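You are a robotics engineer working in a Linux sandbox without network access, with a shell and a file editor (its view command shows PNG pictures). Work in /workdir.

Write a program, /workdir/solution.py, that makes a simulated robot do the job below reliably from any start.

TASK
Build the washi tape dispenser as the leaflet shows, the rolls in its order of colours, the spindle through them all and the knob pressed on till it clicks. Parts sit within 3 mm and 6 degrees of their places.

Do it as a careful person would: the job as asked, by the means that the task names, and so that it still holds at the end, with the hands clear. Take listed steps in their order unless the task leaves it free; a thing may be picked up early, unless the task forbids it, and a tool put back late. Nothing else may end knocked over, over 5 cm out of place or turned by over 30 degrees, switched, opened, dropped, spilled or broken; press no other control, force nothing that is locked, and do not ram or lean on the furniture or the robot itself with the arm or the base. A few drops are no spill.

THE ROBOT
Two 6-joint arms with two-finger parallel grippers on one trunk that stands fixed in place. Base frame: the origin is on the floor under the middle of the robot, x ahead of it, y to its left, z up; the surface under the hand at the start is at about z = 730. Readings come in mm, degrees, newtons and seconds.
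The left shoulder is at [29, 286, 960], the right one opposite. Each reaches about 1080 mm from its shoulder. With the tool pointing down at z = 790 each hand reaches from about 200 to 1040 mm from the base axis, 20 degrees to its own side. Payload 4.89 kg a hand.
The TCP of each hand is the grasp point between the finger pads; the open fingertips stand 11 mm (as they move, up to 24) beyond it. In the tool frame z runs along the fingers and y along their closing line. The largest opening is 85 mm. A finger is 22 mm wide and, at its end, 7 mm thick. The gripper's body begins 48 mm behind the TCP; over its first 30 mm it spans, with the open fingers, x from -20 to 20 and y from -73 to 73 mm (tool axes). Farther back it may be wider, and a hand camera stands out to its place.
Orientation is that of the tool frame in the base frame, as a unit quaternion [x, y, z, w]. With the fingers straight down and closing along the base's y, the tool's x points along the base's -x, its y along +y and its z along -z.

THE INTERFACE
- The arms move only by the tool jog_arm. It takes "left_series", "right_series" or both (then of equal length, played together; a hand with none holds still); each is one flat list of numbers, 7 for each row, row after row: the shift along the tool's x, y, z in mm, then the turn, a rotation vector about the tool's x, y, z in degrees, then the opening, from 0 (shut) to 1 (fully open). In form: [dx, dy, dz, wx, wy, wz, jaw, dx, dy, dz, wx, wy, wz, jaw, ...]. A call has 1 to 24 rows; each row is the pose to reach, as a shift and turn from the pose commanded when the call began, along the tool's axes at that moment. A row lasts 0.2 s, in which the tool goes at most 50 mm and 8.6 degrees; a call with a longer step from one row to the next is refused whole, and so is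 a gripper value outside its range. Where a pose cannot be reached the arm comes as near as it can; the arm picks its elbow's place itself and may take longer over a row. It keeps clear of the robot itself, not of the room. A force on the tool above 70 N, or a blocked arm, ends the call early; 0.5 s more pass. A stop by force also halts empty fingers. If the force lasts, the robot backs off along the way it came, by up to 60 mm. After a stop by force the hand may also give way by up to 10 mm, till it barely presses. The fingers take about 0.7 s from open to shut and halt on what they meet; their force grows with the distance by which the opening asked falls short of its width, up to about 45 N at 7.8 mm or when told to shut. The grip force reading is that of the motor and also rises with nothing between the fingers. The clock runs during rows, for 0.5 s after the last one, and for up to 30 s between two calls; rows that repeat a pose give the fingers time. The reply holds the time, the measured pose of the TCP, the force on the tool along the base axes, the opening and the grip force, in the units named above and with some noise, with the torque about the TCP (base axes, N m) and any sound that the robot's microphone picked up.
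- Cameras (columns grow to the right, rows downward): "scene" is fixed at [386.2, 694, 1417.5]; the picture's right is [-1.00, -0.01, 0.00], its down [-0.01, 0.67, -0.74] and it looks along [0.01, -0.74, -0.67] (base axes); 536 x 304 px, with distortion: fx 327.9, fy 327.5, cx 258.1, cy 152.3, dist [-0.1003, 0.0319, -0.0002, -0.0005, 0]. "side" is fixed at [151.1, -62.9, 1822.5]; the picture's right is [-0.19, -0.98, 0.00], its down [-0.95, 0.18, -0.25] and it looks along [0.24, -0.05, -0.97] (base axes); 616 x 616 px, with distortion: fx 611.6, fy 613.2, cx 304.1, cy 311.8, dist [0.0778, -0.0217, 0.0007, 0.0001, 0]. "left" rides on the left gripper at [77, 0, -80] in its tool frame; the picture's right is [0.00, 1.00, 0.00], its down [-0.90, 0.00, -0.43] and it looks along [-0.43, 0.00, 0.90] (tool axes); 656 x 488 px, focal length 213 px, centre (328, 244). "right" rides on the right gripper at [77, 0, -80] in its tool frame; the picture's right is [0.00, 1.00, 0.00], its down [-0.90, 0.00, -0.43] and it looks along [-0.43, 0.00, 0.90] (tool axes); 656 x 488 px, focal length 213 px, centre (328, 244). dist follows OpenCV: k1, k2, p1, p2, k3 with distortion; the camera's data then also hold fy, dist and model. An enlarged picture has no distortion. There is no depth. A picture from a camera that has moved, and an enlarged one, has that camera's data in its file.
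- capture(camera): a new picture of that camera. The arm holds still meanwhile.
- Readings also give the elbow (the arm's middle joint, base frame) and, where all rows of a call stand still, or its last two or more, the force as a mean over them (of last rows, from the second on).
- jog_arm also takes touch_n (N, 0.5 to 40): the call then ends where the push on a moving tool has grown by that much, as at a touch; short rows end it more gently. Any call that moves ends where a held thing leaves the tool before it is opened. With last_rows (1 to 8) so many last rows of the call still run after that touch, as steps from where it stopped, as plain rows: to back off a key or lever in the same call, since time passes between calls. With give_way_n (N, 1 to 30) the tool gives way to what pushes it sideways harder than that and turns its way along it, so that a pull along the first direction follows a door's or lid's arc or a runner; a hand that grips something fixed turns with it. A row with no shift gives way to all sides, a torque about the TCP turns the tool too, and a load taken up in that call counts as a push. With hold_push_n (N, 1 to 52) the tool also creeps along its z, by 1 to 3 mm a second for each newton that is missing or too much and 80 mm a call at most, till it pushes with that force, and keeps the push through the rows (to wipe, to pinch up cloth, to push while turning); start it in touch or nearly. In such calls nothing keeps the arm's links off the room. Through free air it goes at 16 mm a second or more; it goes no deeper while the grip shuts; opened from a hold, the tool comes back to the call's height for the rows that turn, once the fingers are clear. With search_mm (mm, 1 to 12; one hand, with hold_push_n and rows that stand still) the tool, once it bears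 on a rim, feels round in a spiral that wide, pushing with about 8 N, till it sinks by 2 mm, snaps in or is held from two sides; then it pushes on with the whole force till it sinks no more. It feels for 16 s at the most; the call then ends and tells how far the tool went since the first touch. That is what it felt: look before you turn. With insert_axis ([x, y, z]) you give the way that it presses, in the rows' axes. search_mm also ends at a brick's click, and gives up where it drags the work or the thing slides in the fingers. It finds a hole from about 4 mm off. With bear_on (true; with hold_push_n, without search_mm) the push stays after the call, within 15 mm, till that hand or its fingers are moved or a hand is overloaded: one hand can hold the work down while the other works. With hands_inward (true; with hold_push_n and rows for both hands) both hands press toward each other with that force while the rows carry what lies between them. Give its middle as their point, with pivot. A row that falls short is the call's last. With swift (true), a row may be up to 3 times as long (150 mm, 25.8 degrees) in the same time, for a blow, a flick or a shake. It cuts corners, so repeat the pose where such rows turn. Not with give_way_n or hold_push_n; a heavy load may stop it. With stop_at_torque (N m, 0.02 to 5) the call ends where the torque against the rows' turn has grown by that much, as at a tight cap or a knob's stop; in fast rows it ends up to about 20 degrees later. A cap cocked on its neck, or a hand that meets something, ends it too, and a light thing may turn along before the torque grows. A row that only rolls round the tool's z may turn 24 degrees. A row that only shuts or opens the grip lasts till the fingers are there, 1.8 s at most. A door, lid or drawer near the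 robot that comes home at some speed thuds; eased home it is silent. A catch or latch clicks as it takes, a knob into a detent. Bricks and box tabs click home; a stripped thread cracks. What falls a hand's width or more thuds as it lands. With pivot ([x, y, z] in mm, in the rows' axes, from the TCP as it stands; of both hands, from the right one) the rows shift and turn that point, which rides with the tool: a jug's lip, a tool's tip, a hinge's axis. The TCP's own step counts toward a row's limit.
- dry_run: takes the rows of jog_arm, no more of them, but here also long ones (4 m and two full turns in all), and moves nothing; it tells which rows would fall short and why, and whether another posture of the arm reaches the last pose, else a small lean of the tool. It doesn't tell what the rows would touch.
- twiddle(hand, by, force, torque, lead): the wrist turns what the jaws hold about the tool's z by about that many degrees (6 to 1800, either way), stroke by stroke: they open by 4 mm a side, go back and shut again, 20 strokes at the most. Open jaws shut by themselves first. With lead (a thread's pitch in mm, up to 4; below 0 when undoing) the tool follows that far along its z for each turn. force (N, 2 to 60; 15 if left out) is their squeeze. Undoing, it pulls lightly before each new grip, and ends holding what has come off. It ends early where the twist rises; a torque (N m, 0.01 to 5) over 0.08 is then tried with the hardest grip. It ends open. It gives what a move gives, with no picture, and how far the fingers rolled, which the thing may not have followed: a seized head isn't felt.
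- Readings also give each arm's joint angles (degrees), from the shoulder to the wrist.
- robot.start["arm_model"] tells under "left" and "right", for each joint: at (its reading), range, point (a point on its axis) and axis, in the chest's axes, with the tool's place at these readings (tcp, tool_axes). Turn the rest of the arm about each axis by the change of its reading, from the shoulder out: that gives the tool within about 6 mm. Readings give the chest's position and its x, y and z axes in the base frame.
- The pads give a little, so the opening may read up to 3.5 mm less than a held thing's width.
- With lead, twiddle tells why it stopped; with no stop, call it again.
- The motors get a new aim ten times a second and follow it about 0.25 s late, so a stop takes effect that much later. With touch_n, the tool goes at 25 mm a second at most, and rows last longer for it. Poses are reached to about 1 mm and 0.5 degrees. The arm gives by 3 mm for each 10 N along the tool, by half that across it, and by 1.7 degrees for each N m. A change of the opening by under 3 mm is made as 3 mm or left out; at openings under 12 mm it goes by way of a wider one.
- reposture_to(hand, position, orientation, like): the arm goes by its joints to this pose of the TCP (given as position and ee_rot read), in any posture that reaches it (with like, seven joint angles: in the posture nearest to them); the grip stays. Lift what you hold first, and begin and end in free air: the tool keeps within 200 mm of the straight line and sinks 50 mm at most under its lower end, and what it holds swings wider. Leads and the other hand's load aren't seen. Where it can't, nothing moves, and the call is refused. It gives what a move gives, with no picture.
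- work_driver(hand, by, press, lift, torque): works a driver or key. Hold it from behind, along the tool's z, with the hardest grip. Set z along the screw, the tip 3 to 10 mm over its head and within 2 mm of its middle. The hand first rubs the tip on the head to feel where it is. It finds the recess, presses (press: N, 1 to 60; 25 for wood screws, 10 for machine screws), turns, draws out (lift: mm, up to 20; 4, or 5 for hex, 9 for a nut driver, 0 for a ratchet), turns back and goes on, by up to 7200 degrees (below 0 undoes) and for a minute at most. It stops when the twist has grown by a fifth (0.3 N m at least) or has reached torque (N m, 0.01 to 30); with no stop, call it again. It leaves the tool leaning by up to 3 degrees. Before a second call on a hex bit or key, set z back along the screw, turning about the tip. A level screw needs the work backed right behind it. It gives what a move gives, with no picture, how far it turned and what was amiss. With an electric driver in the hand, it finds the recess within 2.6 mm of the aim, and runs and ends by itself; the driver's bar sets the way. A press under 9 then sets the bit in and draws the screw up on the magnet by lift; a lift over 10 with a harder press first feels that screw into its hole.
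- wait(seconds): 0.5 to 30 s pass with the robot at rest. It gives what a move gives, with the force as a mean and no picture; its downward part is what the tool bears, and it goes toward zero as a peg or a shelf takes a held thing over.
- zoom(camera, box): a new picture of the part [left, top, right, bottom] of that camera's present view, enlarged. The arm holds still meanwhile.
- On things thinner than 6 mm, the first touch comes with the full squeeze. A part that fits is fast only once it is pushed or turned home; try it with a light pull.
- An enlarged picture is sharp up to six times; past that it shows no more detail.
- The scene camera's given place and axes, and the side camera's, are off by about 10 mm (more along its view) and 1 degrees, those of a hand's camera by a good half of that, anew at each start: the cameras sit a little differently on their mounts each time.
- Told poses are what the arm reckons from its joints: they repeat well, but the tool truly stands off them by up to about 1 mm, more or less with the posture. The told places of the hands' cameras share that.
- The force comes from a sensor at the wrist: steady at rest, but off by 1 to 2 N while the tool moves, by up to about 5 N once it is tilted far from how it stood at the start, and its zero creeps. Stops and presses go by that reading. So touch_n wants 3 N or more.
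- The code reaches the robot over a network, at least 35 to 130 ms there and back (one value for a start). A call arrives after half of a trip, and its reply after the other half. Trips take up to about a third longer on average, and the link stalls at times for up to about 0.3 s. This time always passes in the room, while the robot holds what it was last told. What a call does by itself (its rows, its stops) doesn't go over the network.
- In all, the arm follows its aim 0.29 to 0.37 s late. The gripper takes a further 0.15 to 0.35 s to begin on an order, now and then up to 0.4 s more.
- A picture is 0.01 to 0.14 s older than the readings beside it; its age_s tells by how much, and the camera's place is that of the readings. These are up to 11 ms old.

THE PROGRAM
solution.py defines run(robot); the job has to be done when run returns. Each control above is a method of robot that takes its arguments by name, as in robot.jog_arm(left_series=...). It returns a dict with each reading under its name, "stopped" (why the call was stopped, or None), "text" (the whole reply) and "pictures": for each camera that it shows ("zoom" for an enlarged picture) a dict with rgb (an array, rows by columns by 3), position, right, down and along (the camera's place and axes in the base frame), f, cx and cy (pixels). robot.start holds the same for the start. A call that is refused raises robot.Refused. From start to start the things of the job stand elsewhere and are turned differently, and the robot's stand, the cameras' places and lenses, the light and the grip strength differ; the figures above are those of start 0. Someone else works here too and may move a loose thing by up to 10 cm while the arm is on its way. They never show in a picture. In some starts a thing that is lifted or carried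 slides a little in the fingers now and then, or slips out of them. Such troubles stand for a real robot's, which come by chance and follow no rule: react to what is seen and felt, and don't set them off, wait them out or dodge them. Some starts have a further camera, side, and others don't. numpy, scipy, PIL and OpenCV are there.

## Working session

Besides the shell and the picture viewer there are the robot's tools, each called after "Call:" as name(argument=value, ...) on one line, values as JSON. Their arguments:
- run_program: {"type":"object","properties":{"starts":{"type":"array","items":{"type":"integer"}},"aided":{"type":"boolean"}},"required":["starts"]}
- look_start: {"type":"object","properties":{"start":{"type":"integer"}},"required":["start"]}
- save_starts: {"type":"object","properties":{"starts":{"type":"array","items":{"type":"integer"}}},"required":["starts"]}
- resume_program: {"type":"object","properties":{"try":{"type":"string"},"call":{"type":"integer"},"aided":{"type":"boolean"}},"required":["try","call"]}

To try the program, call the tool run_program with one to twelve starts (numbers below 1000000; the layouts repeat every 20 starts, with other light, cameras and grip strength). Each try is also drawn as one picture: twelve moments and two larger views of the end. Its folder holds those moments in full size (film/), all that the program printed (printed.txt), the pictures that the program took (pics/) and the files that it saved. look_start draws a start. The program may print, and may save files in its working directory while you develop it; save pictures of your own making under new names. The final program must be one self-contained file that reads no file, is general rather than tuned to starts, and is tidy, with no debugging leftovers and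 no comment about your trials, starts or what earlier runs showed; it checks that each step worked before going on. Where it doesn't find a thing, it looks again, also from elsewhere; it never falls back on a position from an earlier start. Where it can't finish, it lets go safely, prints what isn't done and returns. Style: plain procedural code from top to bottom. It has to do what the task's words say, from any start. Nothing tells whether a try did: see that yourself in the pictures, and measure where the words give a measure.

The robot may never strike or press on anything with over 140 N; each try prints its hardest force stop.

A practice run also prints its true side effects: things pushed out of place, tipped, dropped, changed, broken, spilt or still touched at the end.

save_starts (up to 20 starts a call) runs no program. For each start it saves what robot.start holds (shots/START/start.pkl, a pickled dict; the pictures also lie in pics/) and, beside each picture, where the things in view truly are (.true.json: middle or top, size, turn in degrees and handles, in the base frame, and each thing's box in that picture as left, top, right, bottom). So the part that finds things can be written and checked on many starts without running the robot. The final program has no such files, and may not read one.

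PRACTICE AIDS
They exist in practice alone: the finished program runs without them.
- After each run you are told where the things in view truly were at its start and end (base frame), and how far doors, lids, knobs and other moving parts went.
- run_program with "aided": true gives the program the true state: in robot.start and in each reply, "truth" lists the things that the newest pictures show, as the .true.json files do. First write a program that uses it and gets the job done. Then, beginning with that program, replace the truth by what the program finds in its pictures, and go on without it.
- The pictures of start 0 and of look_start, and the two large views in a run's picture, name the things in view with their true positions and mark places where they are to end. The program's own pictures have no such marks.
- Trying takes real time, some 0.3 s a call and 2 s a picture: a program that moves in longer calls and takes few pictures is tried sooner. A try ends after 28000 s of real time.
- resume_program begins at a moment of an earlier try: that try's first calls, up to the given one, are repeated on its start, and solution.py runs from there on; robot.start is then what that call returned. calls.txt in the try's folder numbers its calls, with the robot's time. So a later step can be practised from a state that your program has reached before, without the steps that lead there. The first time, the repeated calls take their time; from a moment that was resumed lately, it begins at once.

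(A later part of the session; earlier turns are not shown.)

Call:
run_program(starts=[1,6,3,17,19,8], aided=true)

```text
start 1: the program ran to its end; ended at 925 s after 581 calls; force stops 0; side effects: none; picture: runs/029_start1/film.png
truly, at the start (base frame, mm): white cheek middle [820.0, 250.0, 766.0], turned 0.0 degrees; white cheek middle [740.0, 250.0, 766.0], turned 0.0 degrees; pink washi roll middle [710.0, 56.0, 745.0], turned 5.0 degrees; orange washi roll middle [666.0, -325.0, 743.0], turned 116.0 degrees; yellow washi roll middle [870.0, -363.0, 745.0], turned 102.0 degrees; green washi roll middle [726.0, -19.0, 745.0], turned 15.0 degrees; teal washi roll middle [763.0, -121.0, 745.0], turned 131.0 degrees; blue washi roll middle [668.0, -134.0, 744.0], turned -9.0 degrees; purple washi roll middle [893.0, -288.0, 745.0], turned -7.0 degrees; wooden spindle middle [945.0, 34.0, 756.0], turned -86.0 degrees; gold front bar middle [938.0, 229.0, 751.0], turned 125.0 degrees; wooden back rail middle [773.0, 417.0, 744.0], turned -98.0 degrees; red end knob middle [681.0, 126.0, 746.0], turned 161.0 degrees
truly, at the end (base frame, mm): white cheek middle [815.0, 106.0, 774.0], turned 90.0 degrees; white cheek middle [815.0, -46.0, 774.0], turned 90.0 degrees; pink washi roll middle [815.0, 89.0, 779.0], turned -180.0 degrees; orange washi roll middle [815.0, 69.0, 779.0], turned -180.0 degrees; yellow washi roll middle [815.0, 50.0, 779.0], turned -180.0 degrees; green washi roll middle [815.0, 31.0, 779.0], turned -180.0 degrees; teal washi roll middle [815.0, 11.0, 779.0], turned 0.0 degrees; blue washi roll middle [815.0, -8.0, 779.0], turned 0.0 degrees; purple washi roll middle [815.0, -28.0, 779.0], turned 0.0 degrees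; wooden spindle middle [815.0, 27.0, 779.0], turned 0.0 degrees; gold front bar middle [782.0, 30.0, 792.0], turned 90.0 degrees; wooden back rail middle [848.0, 30.0, 792.0], turned 90.0 degrees; red end knob middle [815.0, 119.0, 779.0], turned -180.0 degrees; shut purple tin middle [950.0, 530.0, 740.0], turned -78.0 degrees; red ribbon reel middle [950.0, -470.0, 739.0], turned -90.0 degrees; shut orange tin middle [1008.0, 592.0, 740.0], turned -110.0 degrees
DROP teal [798.7, 49.2, 848.0] c280
452 s: the teal slipped out of the fingers
DROP knob [666.6, 125.9, 780.5] c450
725 s: the knob slipped out of the fingers
865 s: the rail does not go into its place
The dispenser is built.
end 924.5

start 6: the program ran to its end; ended at 765 s after 506 calls; force stops 0; side effects: none; picture: runs/029_start6/film.png
truly, at the start (base frame, mm): white cheek middle [720.0, 250.0, 766.0], turned 0.0 degrees; white cheek middle [640.0, 250.0, 766.0], turned 0.0 degrees; pink washi roll middle [885.0, -282.0, 745.0], turned 0.0 degrees; orange washi roll middle [587.0, 125.0, 745.0], turned -170.0 degrees; yellow washi roll middle [799.0, -113.0, 745.0], turned -104.0 degrees; green washi roll middle [617.0, -65.0, 745.0], turned -174.0 degrees; teal washi roll middle [589.0, -375.0, 744.0], turned 152.0 degrees; blue washi roll middle [755.0, -339.0, 745.0], turned -32.0 degrees; purple washi roll middle [666.0, -352.0, 745.0], turned 101.0 degrees; wooden spindle middle [845.0, 34.0, 756.0], turned -85.0 degrees; gold front bar middle [805.0, 275.0, 751.0], turned -90.0 degrees; wooden back rail middle [770.0, 421.0, 744.0], turned 13.0 degrees; red end knob middle [600.0, 55.0, 746.0], turned -128.0 degrees; dispenser base middle [715.0, 30.0, 752.0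], turned -90.0 degrees; green project board middle [735.0, 30.0, 738.0], turned -90.0 degrees; red ribbon reel middle [850.0, -470.0, 739.0], turned -90.0 degrees
truly, at the end (base frame, mm): white cheek middle [715.0, 106.0, 774.0], turned 90.0 degrees; white cheek middle [716.0, -46.0, 774.0], turned 90.0 degrees; pink washi roll middle [715.0, 88.0, 779.0], turned 0.0 degrees; orange washi roll middle [715.0, 68.0, 779.0], turned -180.0 degrees; yellow washi roll middle [715.0, 49.0, 779.0], turned 0.0 degrees; green washi roll middle [715.0, 30.0, 779.0], turned 0.0 degrees; teal washi roll middle [715.0, 10.0, 779.0], turned -180.0 degrees; blue washi roll middle [715.0, -9.0, 779.0], turned 0.0 degrees; purple washi roll middle [715.0, -29.0, 779.0], turned -180.0 degrees; wooden spindle middle [716.0, 26.0, 779.0], turned -180.0 degrees; gold front bar middle [683.0, 29.0, 792.0], turned -90.0 degrees; wooden back rail middle [748.0, 30.0, 792.0], turned -90.0 degrees; red end knob middle [715.0, 118.0, 779.0], turned 0.0 degrees; shut purple tin middle [850.0, 530.0, 740.0], turned -78.0 degrees; red ribbon reel middle [850.0, -470.0, 739.0], turned -90.0 degrees; shut orange tin middle [908.0, 592.0, 740.0], turned -110.0 degrees
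DROP knob [587.7, 65.9, 776.3] c417
642 s: the knob slipped out of the fingers
643 s: the left arm was stopped on its way
The dispenser is built.
end 765.1

start 3: the program ran to its end; ended at 813 s after 539 calls; force stops 0; side effects: none; picture: runs/029_start3/film.png
truly, at the start (base frame, mm): white cheek middle [370.0, 50.0, 766.0], turned 0.0 degrees; white cheek middle [290.0, 50.0, 766.0], turned 0.0 degrees; pink washi roll middle [232.0, -513.0, 745.0], turned -144.0 degrees; orange washi roll middle [229.0, -31.0, 745.0], turned 47.0 degrees; yellow washi roll middle [522.0, -324.0, 745.0], turned 173.0 degrees; green washi roll middle [308.0, -358.0, 745.0], turned -166.0 degrees; teal washi roll middle [318.0, -581.0, 743.0], turned -13.0 degrees; blue washi roll middle [425.0, -496.0, 745.0], turned 99.0 degrees; purple washi roll middle [255.0, -228.0, 745.0], turned -125.0 degrees; wooden spindle middle [495.0, -166.0, 756.0], turned -87.0 degrees; gold front bar middle [343.0, 224.0, 744.0], turned -19.0 degrees; wooden back rail middle [517.0, 161.0, 744.0], turned 110.0 degrees; red end knob middle [241.0, -109.0, 746.0], turned 92.0 degrees; red ribbon reel middle [500.0, -670.0, 739.0], turned -90.0 degrees; blue ribbon reel middle [595.0, -665.0, 739.0], turned -90.0 degrees; white ribbon reel middle [552.0, -732.0, 739.0], turned -90.0 degrees
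truly, at the end (base frame, mm): white cheek middle [365.0, -94.0, 774.0], turned 90.0 degrees; white cheek middle [365.0, -246.0, 774.0], turned 90.0 degrees; pink washi roll middle [365.0, -112.0, 779.0], turned -180.0 degrees; orange washi roll middle [365.0, -131.0, 779.0], turned 0.0 degrees; yellow washi roll middle [365.0, -150.0, 779.0], turned -180.0 degrees; green washi roll middle [365.0, -170.0, 779.0], turned -180.0 degrees; teal washi roll middle [365.0, -189.0, 779.0], turned 0.0 degrees; blue washi roll middle [365.0, -209.0, 779.0], turned -180.0 degrees; purple washi roll middle [365.0, -228.0, 779.0], turned -180.0 degrees; wooden spindle middle [365.0, -174.0, 779.0], turned -180.0 degrees; gold front bar middle [332.0, -170.0, 792.0], turned -90.0 degrees; wooden back rail middle [398.0, -169.0, 792.0], turned -90.0 degrees; red end knob middle [365.0, -82.0, 779.0], turned 180.0 degrees; shut purple tin middle [500.0, 330.0, 740.0], turned -78.0 degrees; red ribbon reel middle [500.0, -670.0, 739.0], turned -90.0 degrees; shut orange tin middle [558.0, 392.0, 740.0], turned -110.0 degrees
DROP yellow [381.4, -121.6, 847.3] c199
311 s: the yellow slipped out of the fingers
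DROP knob [235.0, -95.2, 794.3] c448
682 s: the knob slipped out of the fingers
The dispenser is built.
end 812.9

start 17: the program ran to its end; ended at 799 s after 548 calls; force stops 0; side effects: none; picture: runs/029_start17/film.png
truly, at the start (base frame, mm): white cheek middle [420.0, 150.0, 766.0], turned 0.0 degrees; white cheek middle [340.0, 150.0, 766.0], turned 0.0 degrees; pink washi roll middle [277.0, -308.0, 745.0], turned 160.0 degrees; orange washi roll middle [389.0, -286.0, 745.0], turned 148.0 degrees; yellow washi roll middle [408.0, -477.0, 744.0], turned 158.0 degrees; green washi roll middle [495.0, -434.0, 745.0], turned 130.0 degrees; teal washi roll middle [272.0, 15.0, 745.0], turned -49.0 degrees; blue washi roll middle [511.0, -230.0, 745.0], turned -7.0 degrees; purple washi roll middle [322.0, -153.0, 745.0], turned 126.0 degrees; wooden spindle middle [545.0, -66.0, 756.0], turned -86.0 degrees; gold front bar middle [517.0, 231.0, 751.0], turned 82.0 degrees; wooden back rail middle [568.0, 192.0, 749.0], turned 95.0 degrees; red end knob middle [370.0, 314.0, 746.0], turned -25.0 degrees; dispenser leaflet middle [763.0, -109.0, 863.0], turned -105.0 degrees; dispenser base middle [415.0, -70.0, 752.0], turned -90.0 degrees; green project board middle [435.0, -70.0, 738.0], turned -90.0 degrees
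truly, at the end (base frame, mm): white cheek middle [414.0, 6.0, 774.0], turned 90.0 degrees; white cheek middle [415.0, -146.0, 774.0], turned 90.0 degrees; pink washi roll middle [415.0, -12.0, 779.0], turned -180.0 degrees; orange washi roll middle [415.0, -31.0, 779.0], turned -180.0 degrees; yellow washi roll middle [415.0, -50.0, 779.0], turned -180.0 degrees; green washi roll middle [415.0, -70.0, 779.0], turned -180.0 degrees; teal washi roll middle [415.0, -89.0, 779.0], turned -180.0 degrees; blue washi roll middle [415.0, -108.0, 779.0], turned 0.0 degrees; purple washi roll middle [415.0, -127.0, 779.0], turned 0.0 degrees; wooden spindle middle [415.0, -74.0, 779.0], turned -180.0 degrees; gold front bar middle [381.0, -70.0, 792.0], turned -90.0 degrees; wooden back rail middle [447.0, -70.0, 792.0], turned 90.0 degrees; red end knob middle [414.0, 19.0, 779.0], turned 0.0 degrees; shut purple tin middle [550.0, 430.0, 740.0], turned -78.0 degrees; red ribbon reel middle [550.0, -570.0, 739.0], turned -90.0 degrees; shut orange tin middle [608.0, 492.0, 740.0], turned -110.0 degrees
The dispenser is built.
end 799.0

start 19: the program ran to its end; ended at 794 s after 538 calls; force stops 0; side effects: none; picture: runs/029_start19/film.png
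truly, at the start (base frame, mm): white cheek middle [670.0, 200.0, 766.0], turned 0.0 degrees; white cheek middle [590.0, 200.0, 766.0], turned 0.0 degrees; pink washi roll middle [560.0, -416.0, 745.0], turned -61.0 degrees; orange washi roll middle [821.0, -352.0, 745.0], turned -155.0 degrees; yellow washi roll middle [561.0, -130.0, 745.0], turned 16.0 degrees; green washi roll middle [832.0, -200.0, 745.0], turned -28.0 degrees; teal washi roll middle [662.0, -285.0, 745.0], turned 42.0 degrees; blue washi roll middle [512.0, -213.0, 742.0], turned 151.0 degrees; purple washi roll middle [546.0, 4.0, 745.0], turned -122.0 degrees; wooden spindle middle [795.0, -16.0, 756.0], turned -87.0 degrees; gold front bar middle [760.0, 235.0, 751.0], turned -80.0 degrees; wooden back rail middle [805.0, 225.0, 751.0], turned -90.0 degrees; red end knob middle [580.0, 376.0, 746.0], turned -118.0 degrees; dispenser base middle [665.0, -20.0, 752.0], turned -90.0 degrees; green project board middle [685.0, -20.0, 738.0], turned -90.0 degrees; shut purple tin middle [800.0, 480.0, 740.0], turned -78.0 degrees
truly, at the end (base frame, mm): white cheek middle [665.0, -96.0, 774.0], turned 90.0 degrees; white cheek middle [665.0, 57.0, 774.0], turned 90.0 degrees; pink washi roll middle [665.0, 38.0, 779.0], turned 0.0 degrees; orange washi roll middle [665.0, 19.0, 779.0], turned -180.0 degrees; yellow washi roll middle [665.0, 0.0, 779.0], turned -180.0 degrees; green washi roll middle [665.0, -20.0, 779.0], turned 0.0 degrees; teal washi roll middle [665.0, -39.0, 779.0], turned 0.0 degrees; blue washi roll middle [665.0, -58.0, 779.0], turned -180.0 degrees; purple washi roll middle [665.0, -77.0, 779.0], turned -180.0 degrees; wooden spindle middle [665.0, -23.0, 779.0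], turned 180.0 degrees; gold front bar middle [632.0, -19.0, 792.0], turned -90.0 degrees; wooden back rail middle [698.0, -20.0, 792.0], turned -90.0 degrees; red end knob middle [665.0, 69.0, 779.0], turned 0.0 degrees; shut purple tin middle [800.0, 480.0, 740.0], turned -78.0 degrees; red ribbon reel middle [800.0, -520.0, 739.0], turned -90.0 degrees; shut orange tin middle [858.0, 542.0, 740.0], turned -110.0 degrees
DROP pink [561.3, -415.8, 782.2] c111
184 s: the pink slipped out of the fingers
DROP knob [622.8, 244.6, 812.2] c444
668 s: the knob slipped out of the fingers
The dispenser is built.
end 793.9

start 8: the program ran to its end; ended at 1879 s after 1281 calls; force stops 0; side effects: none; picture: runs/029_start8/film.png
truly, at the start (base frame, mm): white cheek middle [370.0, 50.0, 766.0], turned 0.0 degrees; white cheek middle [290.0, 50.0, 766.0], turned 0.0 degrees; pink washi roll middle [300.0, -306.0, 745.0], turned 98.0 degrees; orange washi roll middle [476.0, -546.0, 745.0], turned -131.0 degrees; yellow washi roll middle [314.0, -568.0, 745.0], turned -80.0 degrees; green washi roll middle [462.0, -372.0, 745.0], turned -179.0 degrees; teal washi roll middle [388.0, -512.0, 745.0], turned -146.0 degrees; blue washi roll middle [383.0, -359.0, 745.0], turned -114.0 degrees; purple washi roll middle [211.0, -425.0, 742.0], turned 18.0 degrees; wooden spindle middle [495.0, -166.0, 756.0], turned -88.0 degrees; gold front bar middle [455.0, 215.0, 744.0], turned 164.0 degrees; wooden back rail middle [505.0, 75.0, 751.0], turned -90.0 degrees; red end knob middle [334.0, 147.0, 746.0], turned 91.0 degrees; dispenser leaflet middle [717.0, -182.0, 863.0], turned -97.0 degrees; red ribbon reel middle [500.0, -670.0, 739.0],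 turned -90.0 degrees; blue ribbon reel middle [595.0, -665.0, 739.0], turned -90.0 degrees
truly, at the end (base frame, mm): white cheek middle [365.0, -71.0, 760.0], turned -90.0 degrees; white cheek middle [366.0, -247.0, 774.0], turned 90.0 degrees; pink washi roll middle [365.0, -112.0, 779.0], turned 0.0 degrees; orange washi roll middle [365.0, -132.0, 779.0], turned -180.0 degrees; yellow washi roll middle [365.0, -151.0, 779.0], turned 0.0 degrees; green washi roll middle [365.0, -170.0, 779.0], turned -180.0 degrees; teal washi roll middle [365.0, -189.0, 779.0], turned -180.0 degrees; blue washi roll middle [365.0, -209.0, 779.0], turned -180.0 degrees; purple washi roll middle [365.0, -228.0, 779.0], turned 0.0 degrees; wooden spindle middle [365.0, -172.0, 778.0], turned 128.0 degrees; gold front bar middle [455.0, 215.0, 744.0], turned 164.0 degrees; wooden back rail middle [505.0, 75.0, 751.0], turned -90.0 degrees; red end knob middle [264.0, -70.0, 746.0], turned -6.0 degrees; shut purple tin middle [500.0, 330.0, 740.0], turned -78.0 degrees; red ribbon reel middle [500.0, -670.0, 739.0], turned -90.0 degrees; shut orange tin middle [558.0, 392.0, 740.0], turned -110.0 degrees
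DROP green [462.4, -371.2, 772.5] c228
351 s: the right arm was stopped
DROP knob [319.2, 144.2, 814.9] c450
688 s: the knob slipped out of the fingers
762 s: the knob does not go onto the peg
844 s: the knob does not go onto the peg
934 s: the knob does not go onto the peg
1069 s: the knob does not go onto the peg
1153 s: the knob does not go onto the peg
1236 s: the knob does not go onto the peg
1322 s: the knob does not go onto the peg
1414 s: the knob does not go onto the peg
1505 s: the knob does not go onto the peg
1592 s: the knob does not go onto the peg
1684 s: the knob does not go onto the peg
1770 s: the knob does not go onto the peg
1857 s: the knob does not go onto the peg
Not done: knob, rail, bar
end 1879.4
```

```bash
cd /workdir; ls runs | tail -20; wc -l dev/p*.py
```

```text
027_start13
027_start14
027_start15
027_start17
027_start19
027_start5
027_start6
027_start8
028_start1
028_start17
028_start19
028_start3
028_start6
028_start9
029_start1
029_start17
029_start19
029_start3
029_start6
029_start8
  232 dev/p1_shapes.py
  303 dev/p2_motion.py
  110 dev/p3_camera.py
  143 dev/p4_fit.py
  127 dev/p5_board.py
  230 dev/p6_find.py
  238 dev/p7_grip.py
  338 dev/p8_build.py
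 1721 total
```

```bash
cd /workdir; cat runs/029_start8/trace.txt | tail -150; cat runs/029_start8/printed.txt | tail -40
```

```text
  knob on 0 -3 13.9 [-0.  14.2  0.2] [ 1.2 -1.7  0.8]
1505 s: the knob does not go onto the peg
  confirm knob 0.99 [344.4 167.8 745.1] tilt 0 [ 0.4 -1.2 -0.9] t1524 v174 c1039
  seated? knob [[-20.2, 244.3, 0.0]] 90.1
  hover knob 0.85 [344.2 167.7 745.1] tilt 0 [ 0.2 -1.3 -0.9] t1528 v175 c1042
  seated? knob [[-20.4, 244.2, 0.0]] 90.1
  took knob left 33.9 [ 0.6  0.6 -0.1 -0.1  0.1 -0.2] tilt 30
  held knob 0.83 [-0.   0.6  0. ] [-3.5 -0.5 24.3] [-2.4  0.  24. ]
  hole? [1.51 1.63 1.7 ]
  pushed 0.0 [-0.3 -0.7  0.8] [ 0.7 -0.9 -0.1] [365.6, -283.3, 799.5] [364.6, -37.7, 793.5]
  held knob 0.92 [ 0.   0.7 -0. ] [-4.7 -0.5 24.1] [-3.5 -0.5 24.3]
  base [ 0.4  1.5 -0.1 -0.  -0.  -0.1] 0.26
  knob on 0 0 10.0 [-0.   9.4  0.1] [ 0.4 -0.6  0. ]
  pushed 0.0 [-0.6 -0.6  1. ] [ 0.6 -1.3 -0.5] [364.7, -282.6, 799.7] [365.2, -47.6, 794.7]
  held knob 0.90 [ 0.  -2.3 -0. ] [-4.4 -0.4 23.9] [-4.7 -0.5 24.1]
  base [ 0.3  1.5  0.   0.   0.  -0.1] 0.67
  knob on 0 1.5 9.3 [ 0.   9.  -0.1] [ 0.6 -0.8 -0.8]
  pushed 0.0 [-0.7 -0.6  0.8] [ 0.8 -1.  -0.4] [364.8, -283.0, 799.7] [364.8, -47.3, 795.5]
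  held knob 0.88 [ 0.  -1.2 -0. ] [-4.8 -0.4 23.7] [-4.4 -0.4 23.9]
  base [ 0.3  1.5 -0.   0.   0.  -0.1] 0.65
  knob on 0 -1.5 14.2 [-0.1 13.8 -0.1] [ 0.6 -1.1  0.2]
  pushed 0.0 [-0.6 -0.8  0.9] [ 0.2 -0.5 -0.3] [364.8, -283.0, 799.7] [364.5, -46.6, 791.9]
  held knob 0.91 [ 0.  -0.6 -0. ] [-4.5 -0.5 24.2] [-4.8 -0.4 23.7]
  base [ 0.5  1.6  0.   0.  -0.  -0.1] 0.67
  knob on 1.5 0 10.1 [-0.1  9.7 -0.1] [ 0.4 -1.2  0.7]
  pushed 0.0 [-0.7 -0.8  0.8] [ 0.3 -1.3 -0.1] [364.8, -283.0, 799.7] [366.3, -45.7, 793.5]
  held knob 0.91 [ 0.  -0.3 -0. ] [-4.9 -0.6 24.3] [-4.5 -0.5 24.2]
  base [ 0.5  1.6 -0.  -0.   0.  -0.1] 0.69
  knob on -1.5 0 11.1 [ 0.  10.7 -0.3] [ 0.5 -1.4 -0.1]
  pushed 0.0 [-0.4 -0.7  0.9] [ 0.4 -1.1  0.1] [364.8, -283.0, 799.7] [363.7, -46.0, 794.6]
  held knob 0.89 [ 0. -0. -0.] [-4.9 -0.4 24.1] [-4.9 -0.6 24.3]
  base [ 0.4  1.6 -0.  -0.   0.  -0.1] 0.71
  knob on 0 3 9.5 [-0.1  8.3 -0.2] [ 0.9 -0.9  0.2]
  pushed 0.0 [-0.2 -1.3  1.1] [ 0.2 -1.7  0.2] [364.8, -282.5, 800.0] [364.6, -46.4, 796.6]
  held knob 0.89 [ 0. -0. -0.] [-4.9 -0.3 24.2] [-4.9 -0.4 24.1]
  base [ 0.4  1.6 -0.  -0.  -0.  -0.1] 0.68
  knob on 0 -3 14.7 [-0.2 15.   0.4] [ 0.3 -1.6  0.8]
1592 s: the knob does not go onto the peg
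   >> call 1094 ["left hand out of reach, approached as far as the arm can: row 14 (row 14: the arm would meet the robot's body; short by 3.0 mm and 0.0 degrees)"]
  confirm knob 0.99 [264.6 -70.2 745. ] tilt 0 [-0.4 -0.2 -1. ] t1613 v184 c1099
  seated? knob [[-106.0, 10.9, 0.0]] 90.1
  hover knob 0.89 [264.4 -70.  745. ] tilt 0 [-0.6 -0.  -1. ] t1618 v185 c1104
  seated? knob [[-106.1, 11.1, 0.0]] 90.1
  took knob left 33.6 [-0.2 -0.2  0.  -0.  -0.1  0. ] tilt 30
  held knob 0.83 [-0.   0.4  0. ] [-4.1 -0.1 24. ] [-3.2  0.  24.1]
  hole? [1.23 1.35 1.59]
  pushed 0.0 [ 0.2 -0.8  0.5] [ 0.7 -0.6  0.4] [364.8, -282.5, 799.5] [364.6, -37.4, 794.0]
  held knob 0.94 [ 0.   0.3 -0. ] [-4.7 -0.2 23.9] [-4.1 -0.1 24. ]
  base [ 0.4  1.7  0.1  0.  -0.  -0.1] 0.26
  knob on 0 0 9.2 [0.1 9.3 0.2] [ 0.5 -0.6 -0.2]
  pushed 0.0 [ 0.  -0.9  0.5] [ 1.3 -0.9  0. ] [364.8, -282.5, 799.5] [365.6, -47.3, 794.1]
  held knob 0.93 [ 0.   0.2 -0. ] [-4.6 -0.1 23.6] [-4.7 -0.2 23.9]
  base [ 0.4  1.9  0.1  0.  -0.  -0.1] 0.63
  knob on 0 1.5 9.3 [-0.4  8.1 -0.1] [ 0.6 -0.5 -0.6]
  pushed 0.0 [-0.1 -1.   0.6] [ 1.2 -0.8  0.2] [365.4, -282.5, 799.6] [365.2, -47.7, 795.8]
  held knob 0.93 [-0.  -0.2  0. ] [-4.4 -0.1 23.7] [-4.6 -0.1 23.6]
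  base [ 0.4  1.8  0.1  0.   0.  -0.1] 0.63
  knob on 0 -1.5 11.4 [ 0.1 11.3  0.5] [ 0.6 -0.8  0.6]
  pushed 0.0 [-0.1 -0.7  0.6] [ 0.5 -2.  -0.7] [365.4, -282.5, 799.5] [365.3, -47.3, 793.4]
  held knob 0.92 [-0.   0.3  0. ] [-4.5 -0.3 23.7] [-4.4 -0.1 23.7]
  base [ 0.4  2.   0.  -0.  -0.  -0.1] 0.64
  knob on 1.5 0 11.5 [ 0.  11.2  0.1] [-0.1 -1.6  0.7]
  pushed 0.0 [ 0.  -0.6  0.6] [ 0.4 -0.6  0.1] [365.4, -282.5, 799.5] [366.6, -47.3, 794.8]
  held knob 0.93 [ 0. -0. -0.] [-4.5 -0.2 23.8] [-4.5 -0.3 23.7]
  base [ 0.4  1.9  0.   0.   0.  -0.1] 0.54
  knob on -1.5 0 10.4 [ 0.8 10.2  0.4] [ 1.  -0.8  0.1]
  pushed 0.0 [-0.1 -0.7  0.6] [ 0.3 -0.7  0. ] [365.4, -282.5, 799.5] [363.0, -47.0, 794.1]
  held knob 0.91 [ 0.  0. -0.] [-4.5 -0.2 23.6] [-4.5 -0.2 23.8]
  base [ 0.3  2.   0.  -0.   0.  -0.1] 0.60
  knob on 0 3 9.6 [ 0.3  8.1 -0.4] [0.3 0.  0.4]
  pushed 0.0 [ 0.  -0.3  0.7] [ 0.6 -1.  -0.4] [365.0, -282.2, 799.5] [364.8, -47.6, 796.8]
  held knob 0.92 [ 0. -0. -0.] [-4.3 -0.3 23.5] [-4.5 -0.2 23.6]
  base [ 0.4  2.   0.1  0.  -0.  -0.1] 0.61
  knob on 0 -3 12.8 [ 0.2 12.9  0.6] [ 1.4 -0.4  0.3]
1684 s: the knob does not go onto the peg
  confirm knob 0.98 [344.1 168.3 745. ] tilt 0 [ 0.1 -0.7 -1. ] t1703 v194 c1162
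  seated? knob [[-20.8, 244.0, 0.0]] 89.9
  hover knob 0.82 [343.5 167.6 745. ] tilt 0 [-0.5 -1.4 -1. ] t1706 v195 c1165
  seated? knob [[-21.3, 243.4, 0.0]] 89.8
  took knob left 33.6 [ 0.2 -0.   0.  -0.1  0.2 -0. ] tilt 30
  held knob 0.84 [-0.  1.  0.] [-4.  -0.2 24.5] [-2.8 -0.  24. ]
  hole? [1.54 1.68 1.79]
  pushed 0.0 [ 0.  -1.1  1.2] [ 0.8 -1.6  0.6] [365.9, -282.7, 799.2] [365.8, -37.1, 795.3]
  held knob 0.94 [ 0.   0.2 -0. ] [-5.3 -0.2 24.2] [-4.  -0.2 24.5]
  base [ 0.3  1.9  0.1  0.  -0.  -0.1] 0.26
  knob on 0 0 10.4 [ 0.2  9.9 -0.2] [0.1 0.2 0. ]
  pushed 0.0 [ 0.  -0.9  1. ] [ 0.5 -1.4 -0.7] [364.9, -282.0, 799.3] [365.1, -47.3, 795.2]
  held knob 0.90 [ 0. -0. -0.] [-5.4 -0.1 24.1] [-5.3 -0.2 24.2]
  base [ 0.2  2.1 -0.  -0.   0.  -0.1] 0.61
  knob on 0 1.5 9.7 [-0.6  8.6  0.8] [ 0.5 -0.2 -0.4]
  pushed 0.0 [ 0.1 -1.1  0.4] [ 0.5 -1.5 -0.6] [364.6, -281.7, 799.4] [364.8, -47.2, 796.9]
  held knob 0.91 [-0.  -0.2  0. ] [-5.3 -0.2 24.4] [-5.4 -0.1 24.1]
  base [ 0.4  2.1  0.  -0.  -0.  -0.1] 0.62
  knob on 0 -1.5 10.4 [ 0.1 10.8  0.6] [ 0.8 -0.5  0.3]
  pushed 0.0 [ 0.2 -1.1  0.5] [ 0.9 -0.4  0.2] [364.6, -281.6, 799.4] [365.3, -46.8, 794.0]
  held knob 0.93 [-0.  0.  0.] [-5.4 -0.3 24.3] [-5.3 -0.2 24.4]
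  base [ 0.5  2.2 -0.  -0.  -0.  -0.1] 0.59
  knob on 1.5 0 9.5 [-0.4  9.3  0.3] [0.7 0.1 0.4]
  pushed 0.0 [ 0.1 -0.9  0.5] [ 1.4 -1.7 -0.5] [365.6, -282.1, 799.2] [366.7, -47.0, 795.8]
  held knob 0.91 [ 0.   0.1 -0. ] [-5.4 -0.1 24.2] [-5.4 -0.3 24.3]
  base [ 0.3  2.1  0.   0.   0.  -0.1] 0.58
  knob on -1.5 0 9.5 [0.5 9.5 0.2] [ 1.2 -1.   0. ]
  pushed 0.0 [ 0.1 -1.1  0.3] [ 0.8 -1.5 -0.1] [364.9, -281.8, 800.0] [363.4, -46.9, 795.8]
  held knob 0.92 [ 0.  0. -0.] [-5.4 -0.1 24.5] [-5.4 -0.1 24.2]
  base [ 0.3  2.1  0.   0.  -0.  -0.1] 0.55
  knob on 0 3 9.4 [-0.2  8.9 -0. ] [ 0.9  0.  -0.2]
  pushed 0.0 [ 0.  -0.7  0.4] [ 1.1 -1.  -0.4] [365.1, -282.6, 800.0] [365.2, -46.7, 798.9]
  held knob 0.92 [ 0.  -0.1 -0. ] [-5.5 -0.1 24.5] [-5.4 -0.1 24.5]
  base [ 0.3  2.   0.   0.   0.  -0.1] 0.63
  knob on 0 -3 15.8 [ 0.3 15.4  0.5] [ 1.1 -1.2  0.5]
1770 s: the knob does not go onto the peg
  confirm knob 0.98 [343.8 167.8 745. ] tilt 0 [-0.2 -0.2 -1. ] t1789 v204 c1222
  seated? knob [[-20.8, 243.3, 0.0]] 90.0
  hover knob 0.85 [343.4 167.2 745. ] tilt 0 [-0.6 -0.8 -1. ] t1792 v205 c1225
  seated? knob [[-21.2, 242.8, 0.0]] 90.0
  took knob left 33.9 [ 0.2 -0.2 -0.5 -0.   0.1 -0. ] tilt 30
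  held knob 0.84 [-0.  1.  0.] [-3.6 -0.3 24.1] [-2.8  0.  23.6]
  hole? [1.52 1.64 1.71]
  pushed 0.0 [-0.3 -0.9  0.8] [-0.2 -0.6  0.7] [365.3, -282.9, 799.8] [365.0, -37.5, 793.7]
  held knob 0.89 [ 0.   0.7 -0. ] [-4.8 -0.2 23.5] [-3.6 -0.3 24.1]
  base [ 0.3  2.  -0.  -0.  -0.  -0.1] 0.26
  knob on 0 0 10.3 [-0.3  9.7 -0.1] [ 0.9 -0.8 -0.1]
  pushed 0.0 [-0.5 -0.9  0.8] [ 0.6 -1.2  0.2] [365.4, -282.8, 799.8] [365.5, -48.2, 794.5]
  held knob 0.88 [ 0.  -0.9 -0. ] [-4.8 -0.  23.2] [-4.8 -0.2 23.5]
  base [ 0.2  2.  -0.  -0.   0.  -0.1] 0.65
  knob on 0 1.5 9.7 [-0.1  9.3 -0.5] [ 0.1 -0.6  0.2]
  pushed 0.0 [-0.3 -0.7  0.8] [ 1.2 -0.9 -0.8] [364.6, -282.5, 799.8] [365.5, -47.5, 796.3]
  held knob 0.90 [-0.  -1.9  0. ] [-6.   0.  25.1] [-4.8 -0.  23.2]
  base [ 0.3  2.   0.1  0.   0.  -0.1] 0.64
  knob on 0 -1.5 9.1 [0.2 8.6 0.1] [ 1.6 -1.  -0.1]
  pushed 0.0 [-0.4 -0.6  1. ] [ 0.6 -1.8  0.1] [364.6, -282.6, 799.8] [365.1, -45.7, 794.8]
  held knob 0.94 [-0.  -1.3  0. ] [-5.8 -0.2 24.8] [-6.   0.  25.1]
  base [ 0.5  2.   0.1  0.   0.  -0.2] 0.81
  knob on 1.5 0 9.2 [-0.3  8.8 -0.3] [ 0.2 -0.5 -0.4]
  pushed 0.0 [-0.3 -0.9  0.7] [ 1.5 -1.7 -0.7] [364.6, -282.5, 799.8] [366.6, -45.5, 795.1]
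  held knob 0.91 [ 0.   0.3 -0. ] [-5.7 -0.  24.5] [-5.8 -0.2 24.8]
  base [ 0.4  2.1 -0.  -0.  -0.  -0.1] 0.67
  knob on -1.5 0 9.2 [0.2 8.2 0.2] [ 0.7 -0.1  0.1]
  pushed 0.0 [-0.1 -1.1  0.8] [ 0.2 -0.5 -0.4] [365.1, -282.4, 800.0] [364.5, -46.2, 795.2]
  held knob 0.94 [-0.  -1.1  0. ] [-5.8 -0.1 24.3] [-5.7 -0.  24.5]
  base [ 0.4  2.   0.   0.  -0.  -0.1] 0.64
  knob on 0 3 9.5 [ 0.1  8.5 -0. ] [-0.2 -0.7  0.2]
  pushed 0.0 [-0.2 -1.   0.6] [ 1.  -1.2 -0.8] [365.6, -282.1, 799.9] [365.5, -46.5, 797.5]
  held knob 0.92 [-0.  -0.3  0. ] [-5.6  0.  24.6] [-5.8 -0.1 24.3]
  base [ 0.3  2.  -0.1 -0.  -0.  -0.1] 0.73
  knob on 0 -3 12.8 [-0.2 12.9  0.5] [ 1.2 -1.6  0. ]
1857 s: the knob does not go onto the peg
   >> call 1277 ["left hand out of reach, approached as far as the arm can: row 14 (row 14: the arm would meet the robot's body; short by 3.0 mm and 0.0 degrees)"]
Not done: knob, rail, bar
end 1879.4
DROP green [462.4, -371.2, 772.5] c228
351 s: the right arm was stopped
DROP knob [319.2, 144.2, 814.9] c450
688 s: the knob slipped out of the fingers
762 s: the knob does not go onto the peg
844 s: the knob does not go onto the peg
934 s: the knob does not go onto the peg
1069 s: the knob does not go onto the peg
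1153 s: the knob does not go onto the peg
1236 s: the knob does not go onto the peg
1322 s: the knob does not go onto the peg
1414 s: the knob does not go onto the peg
1505 s: the knob does not go onto the peg
1592 s: the knob does not go onto the peg
1684 s: the knob does not go onto the peg
1770 s: the knob does not go onto the peg
1857 s: the knob does not go onto the peg
Not done: knob, rail, bar
end 1879.4
```

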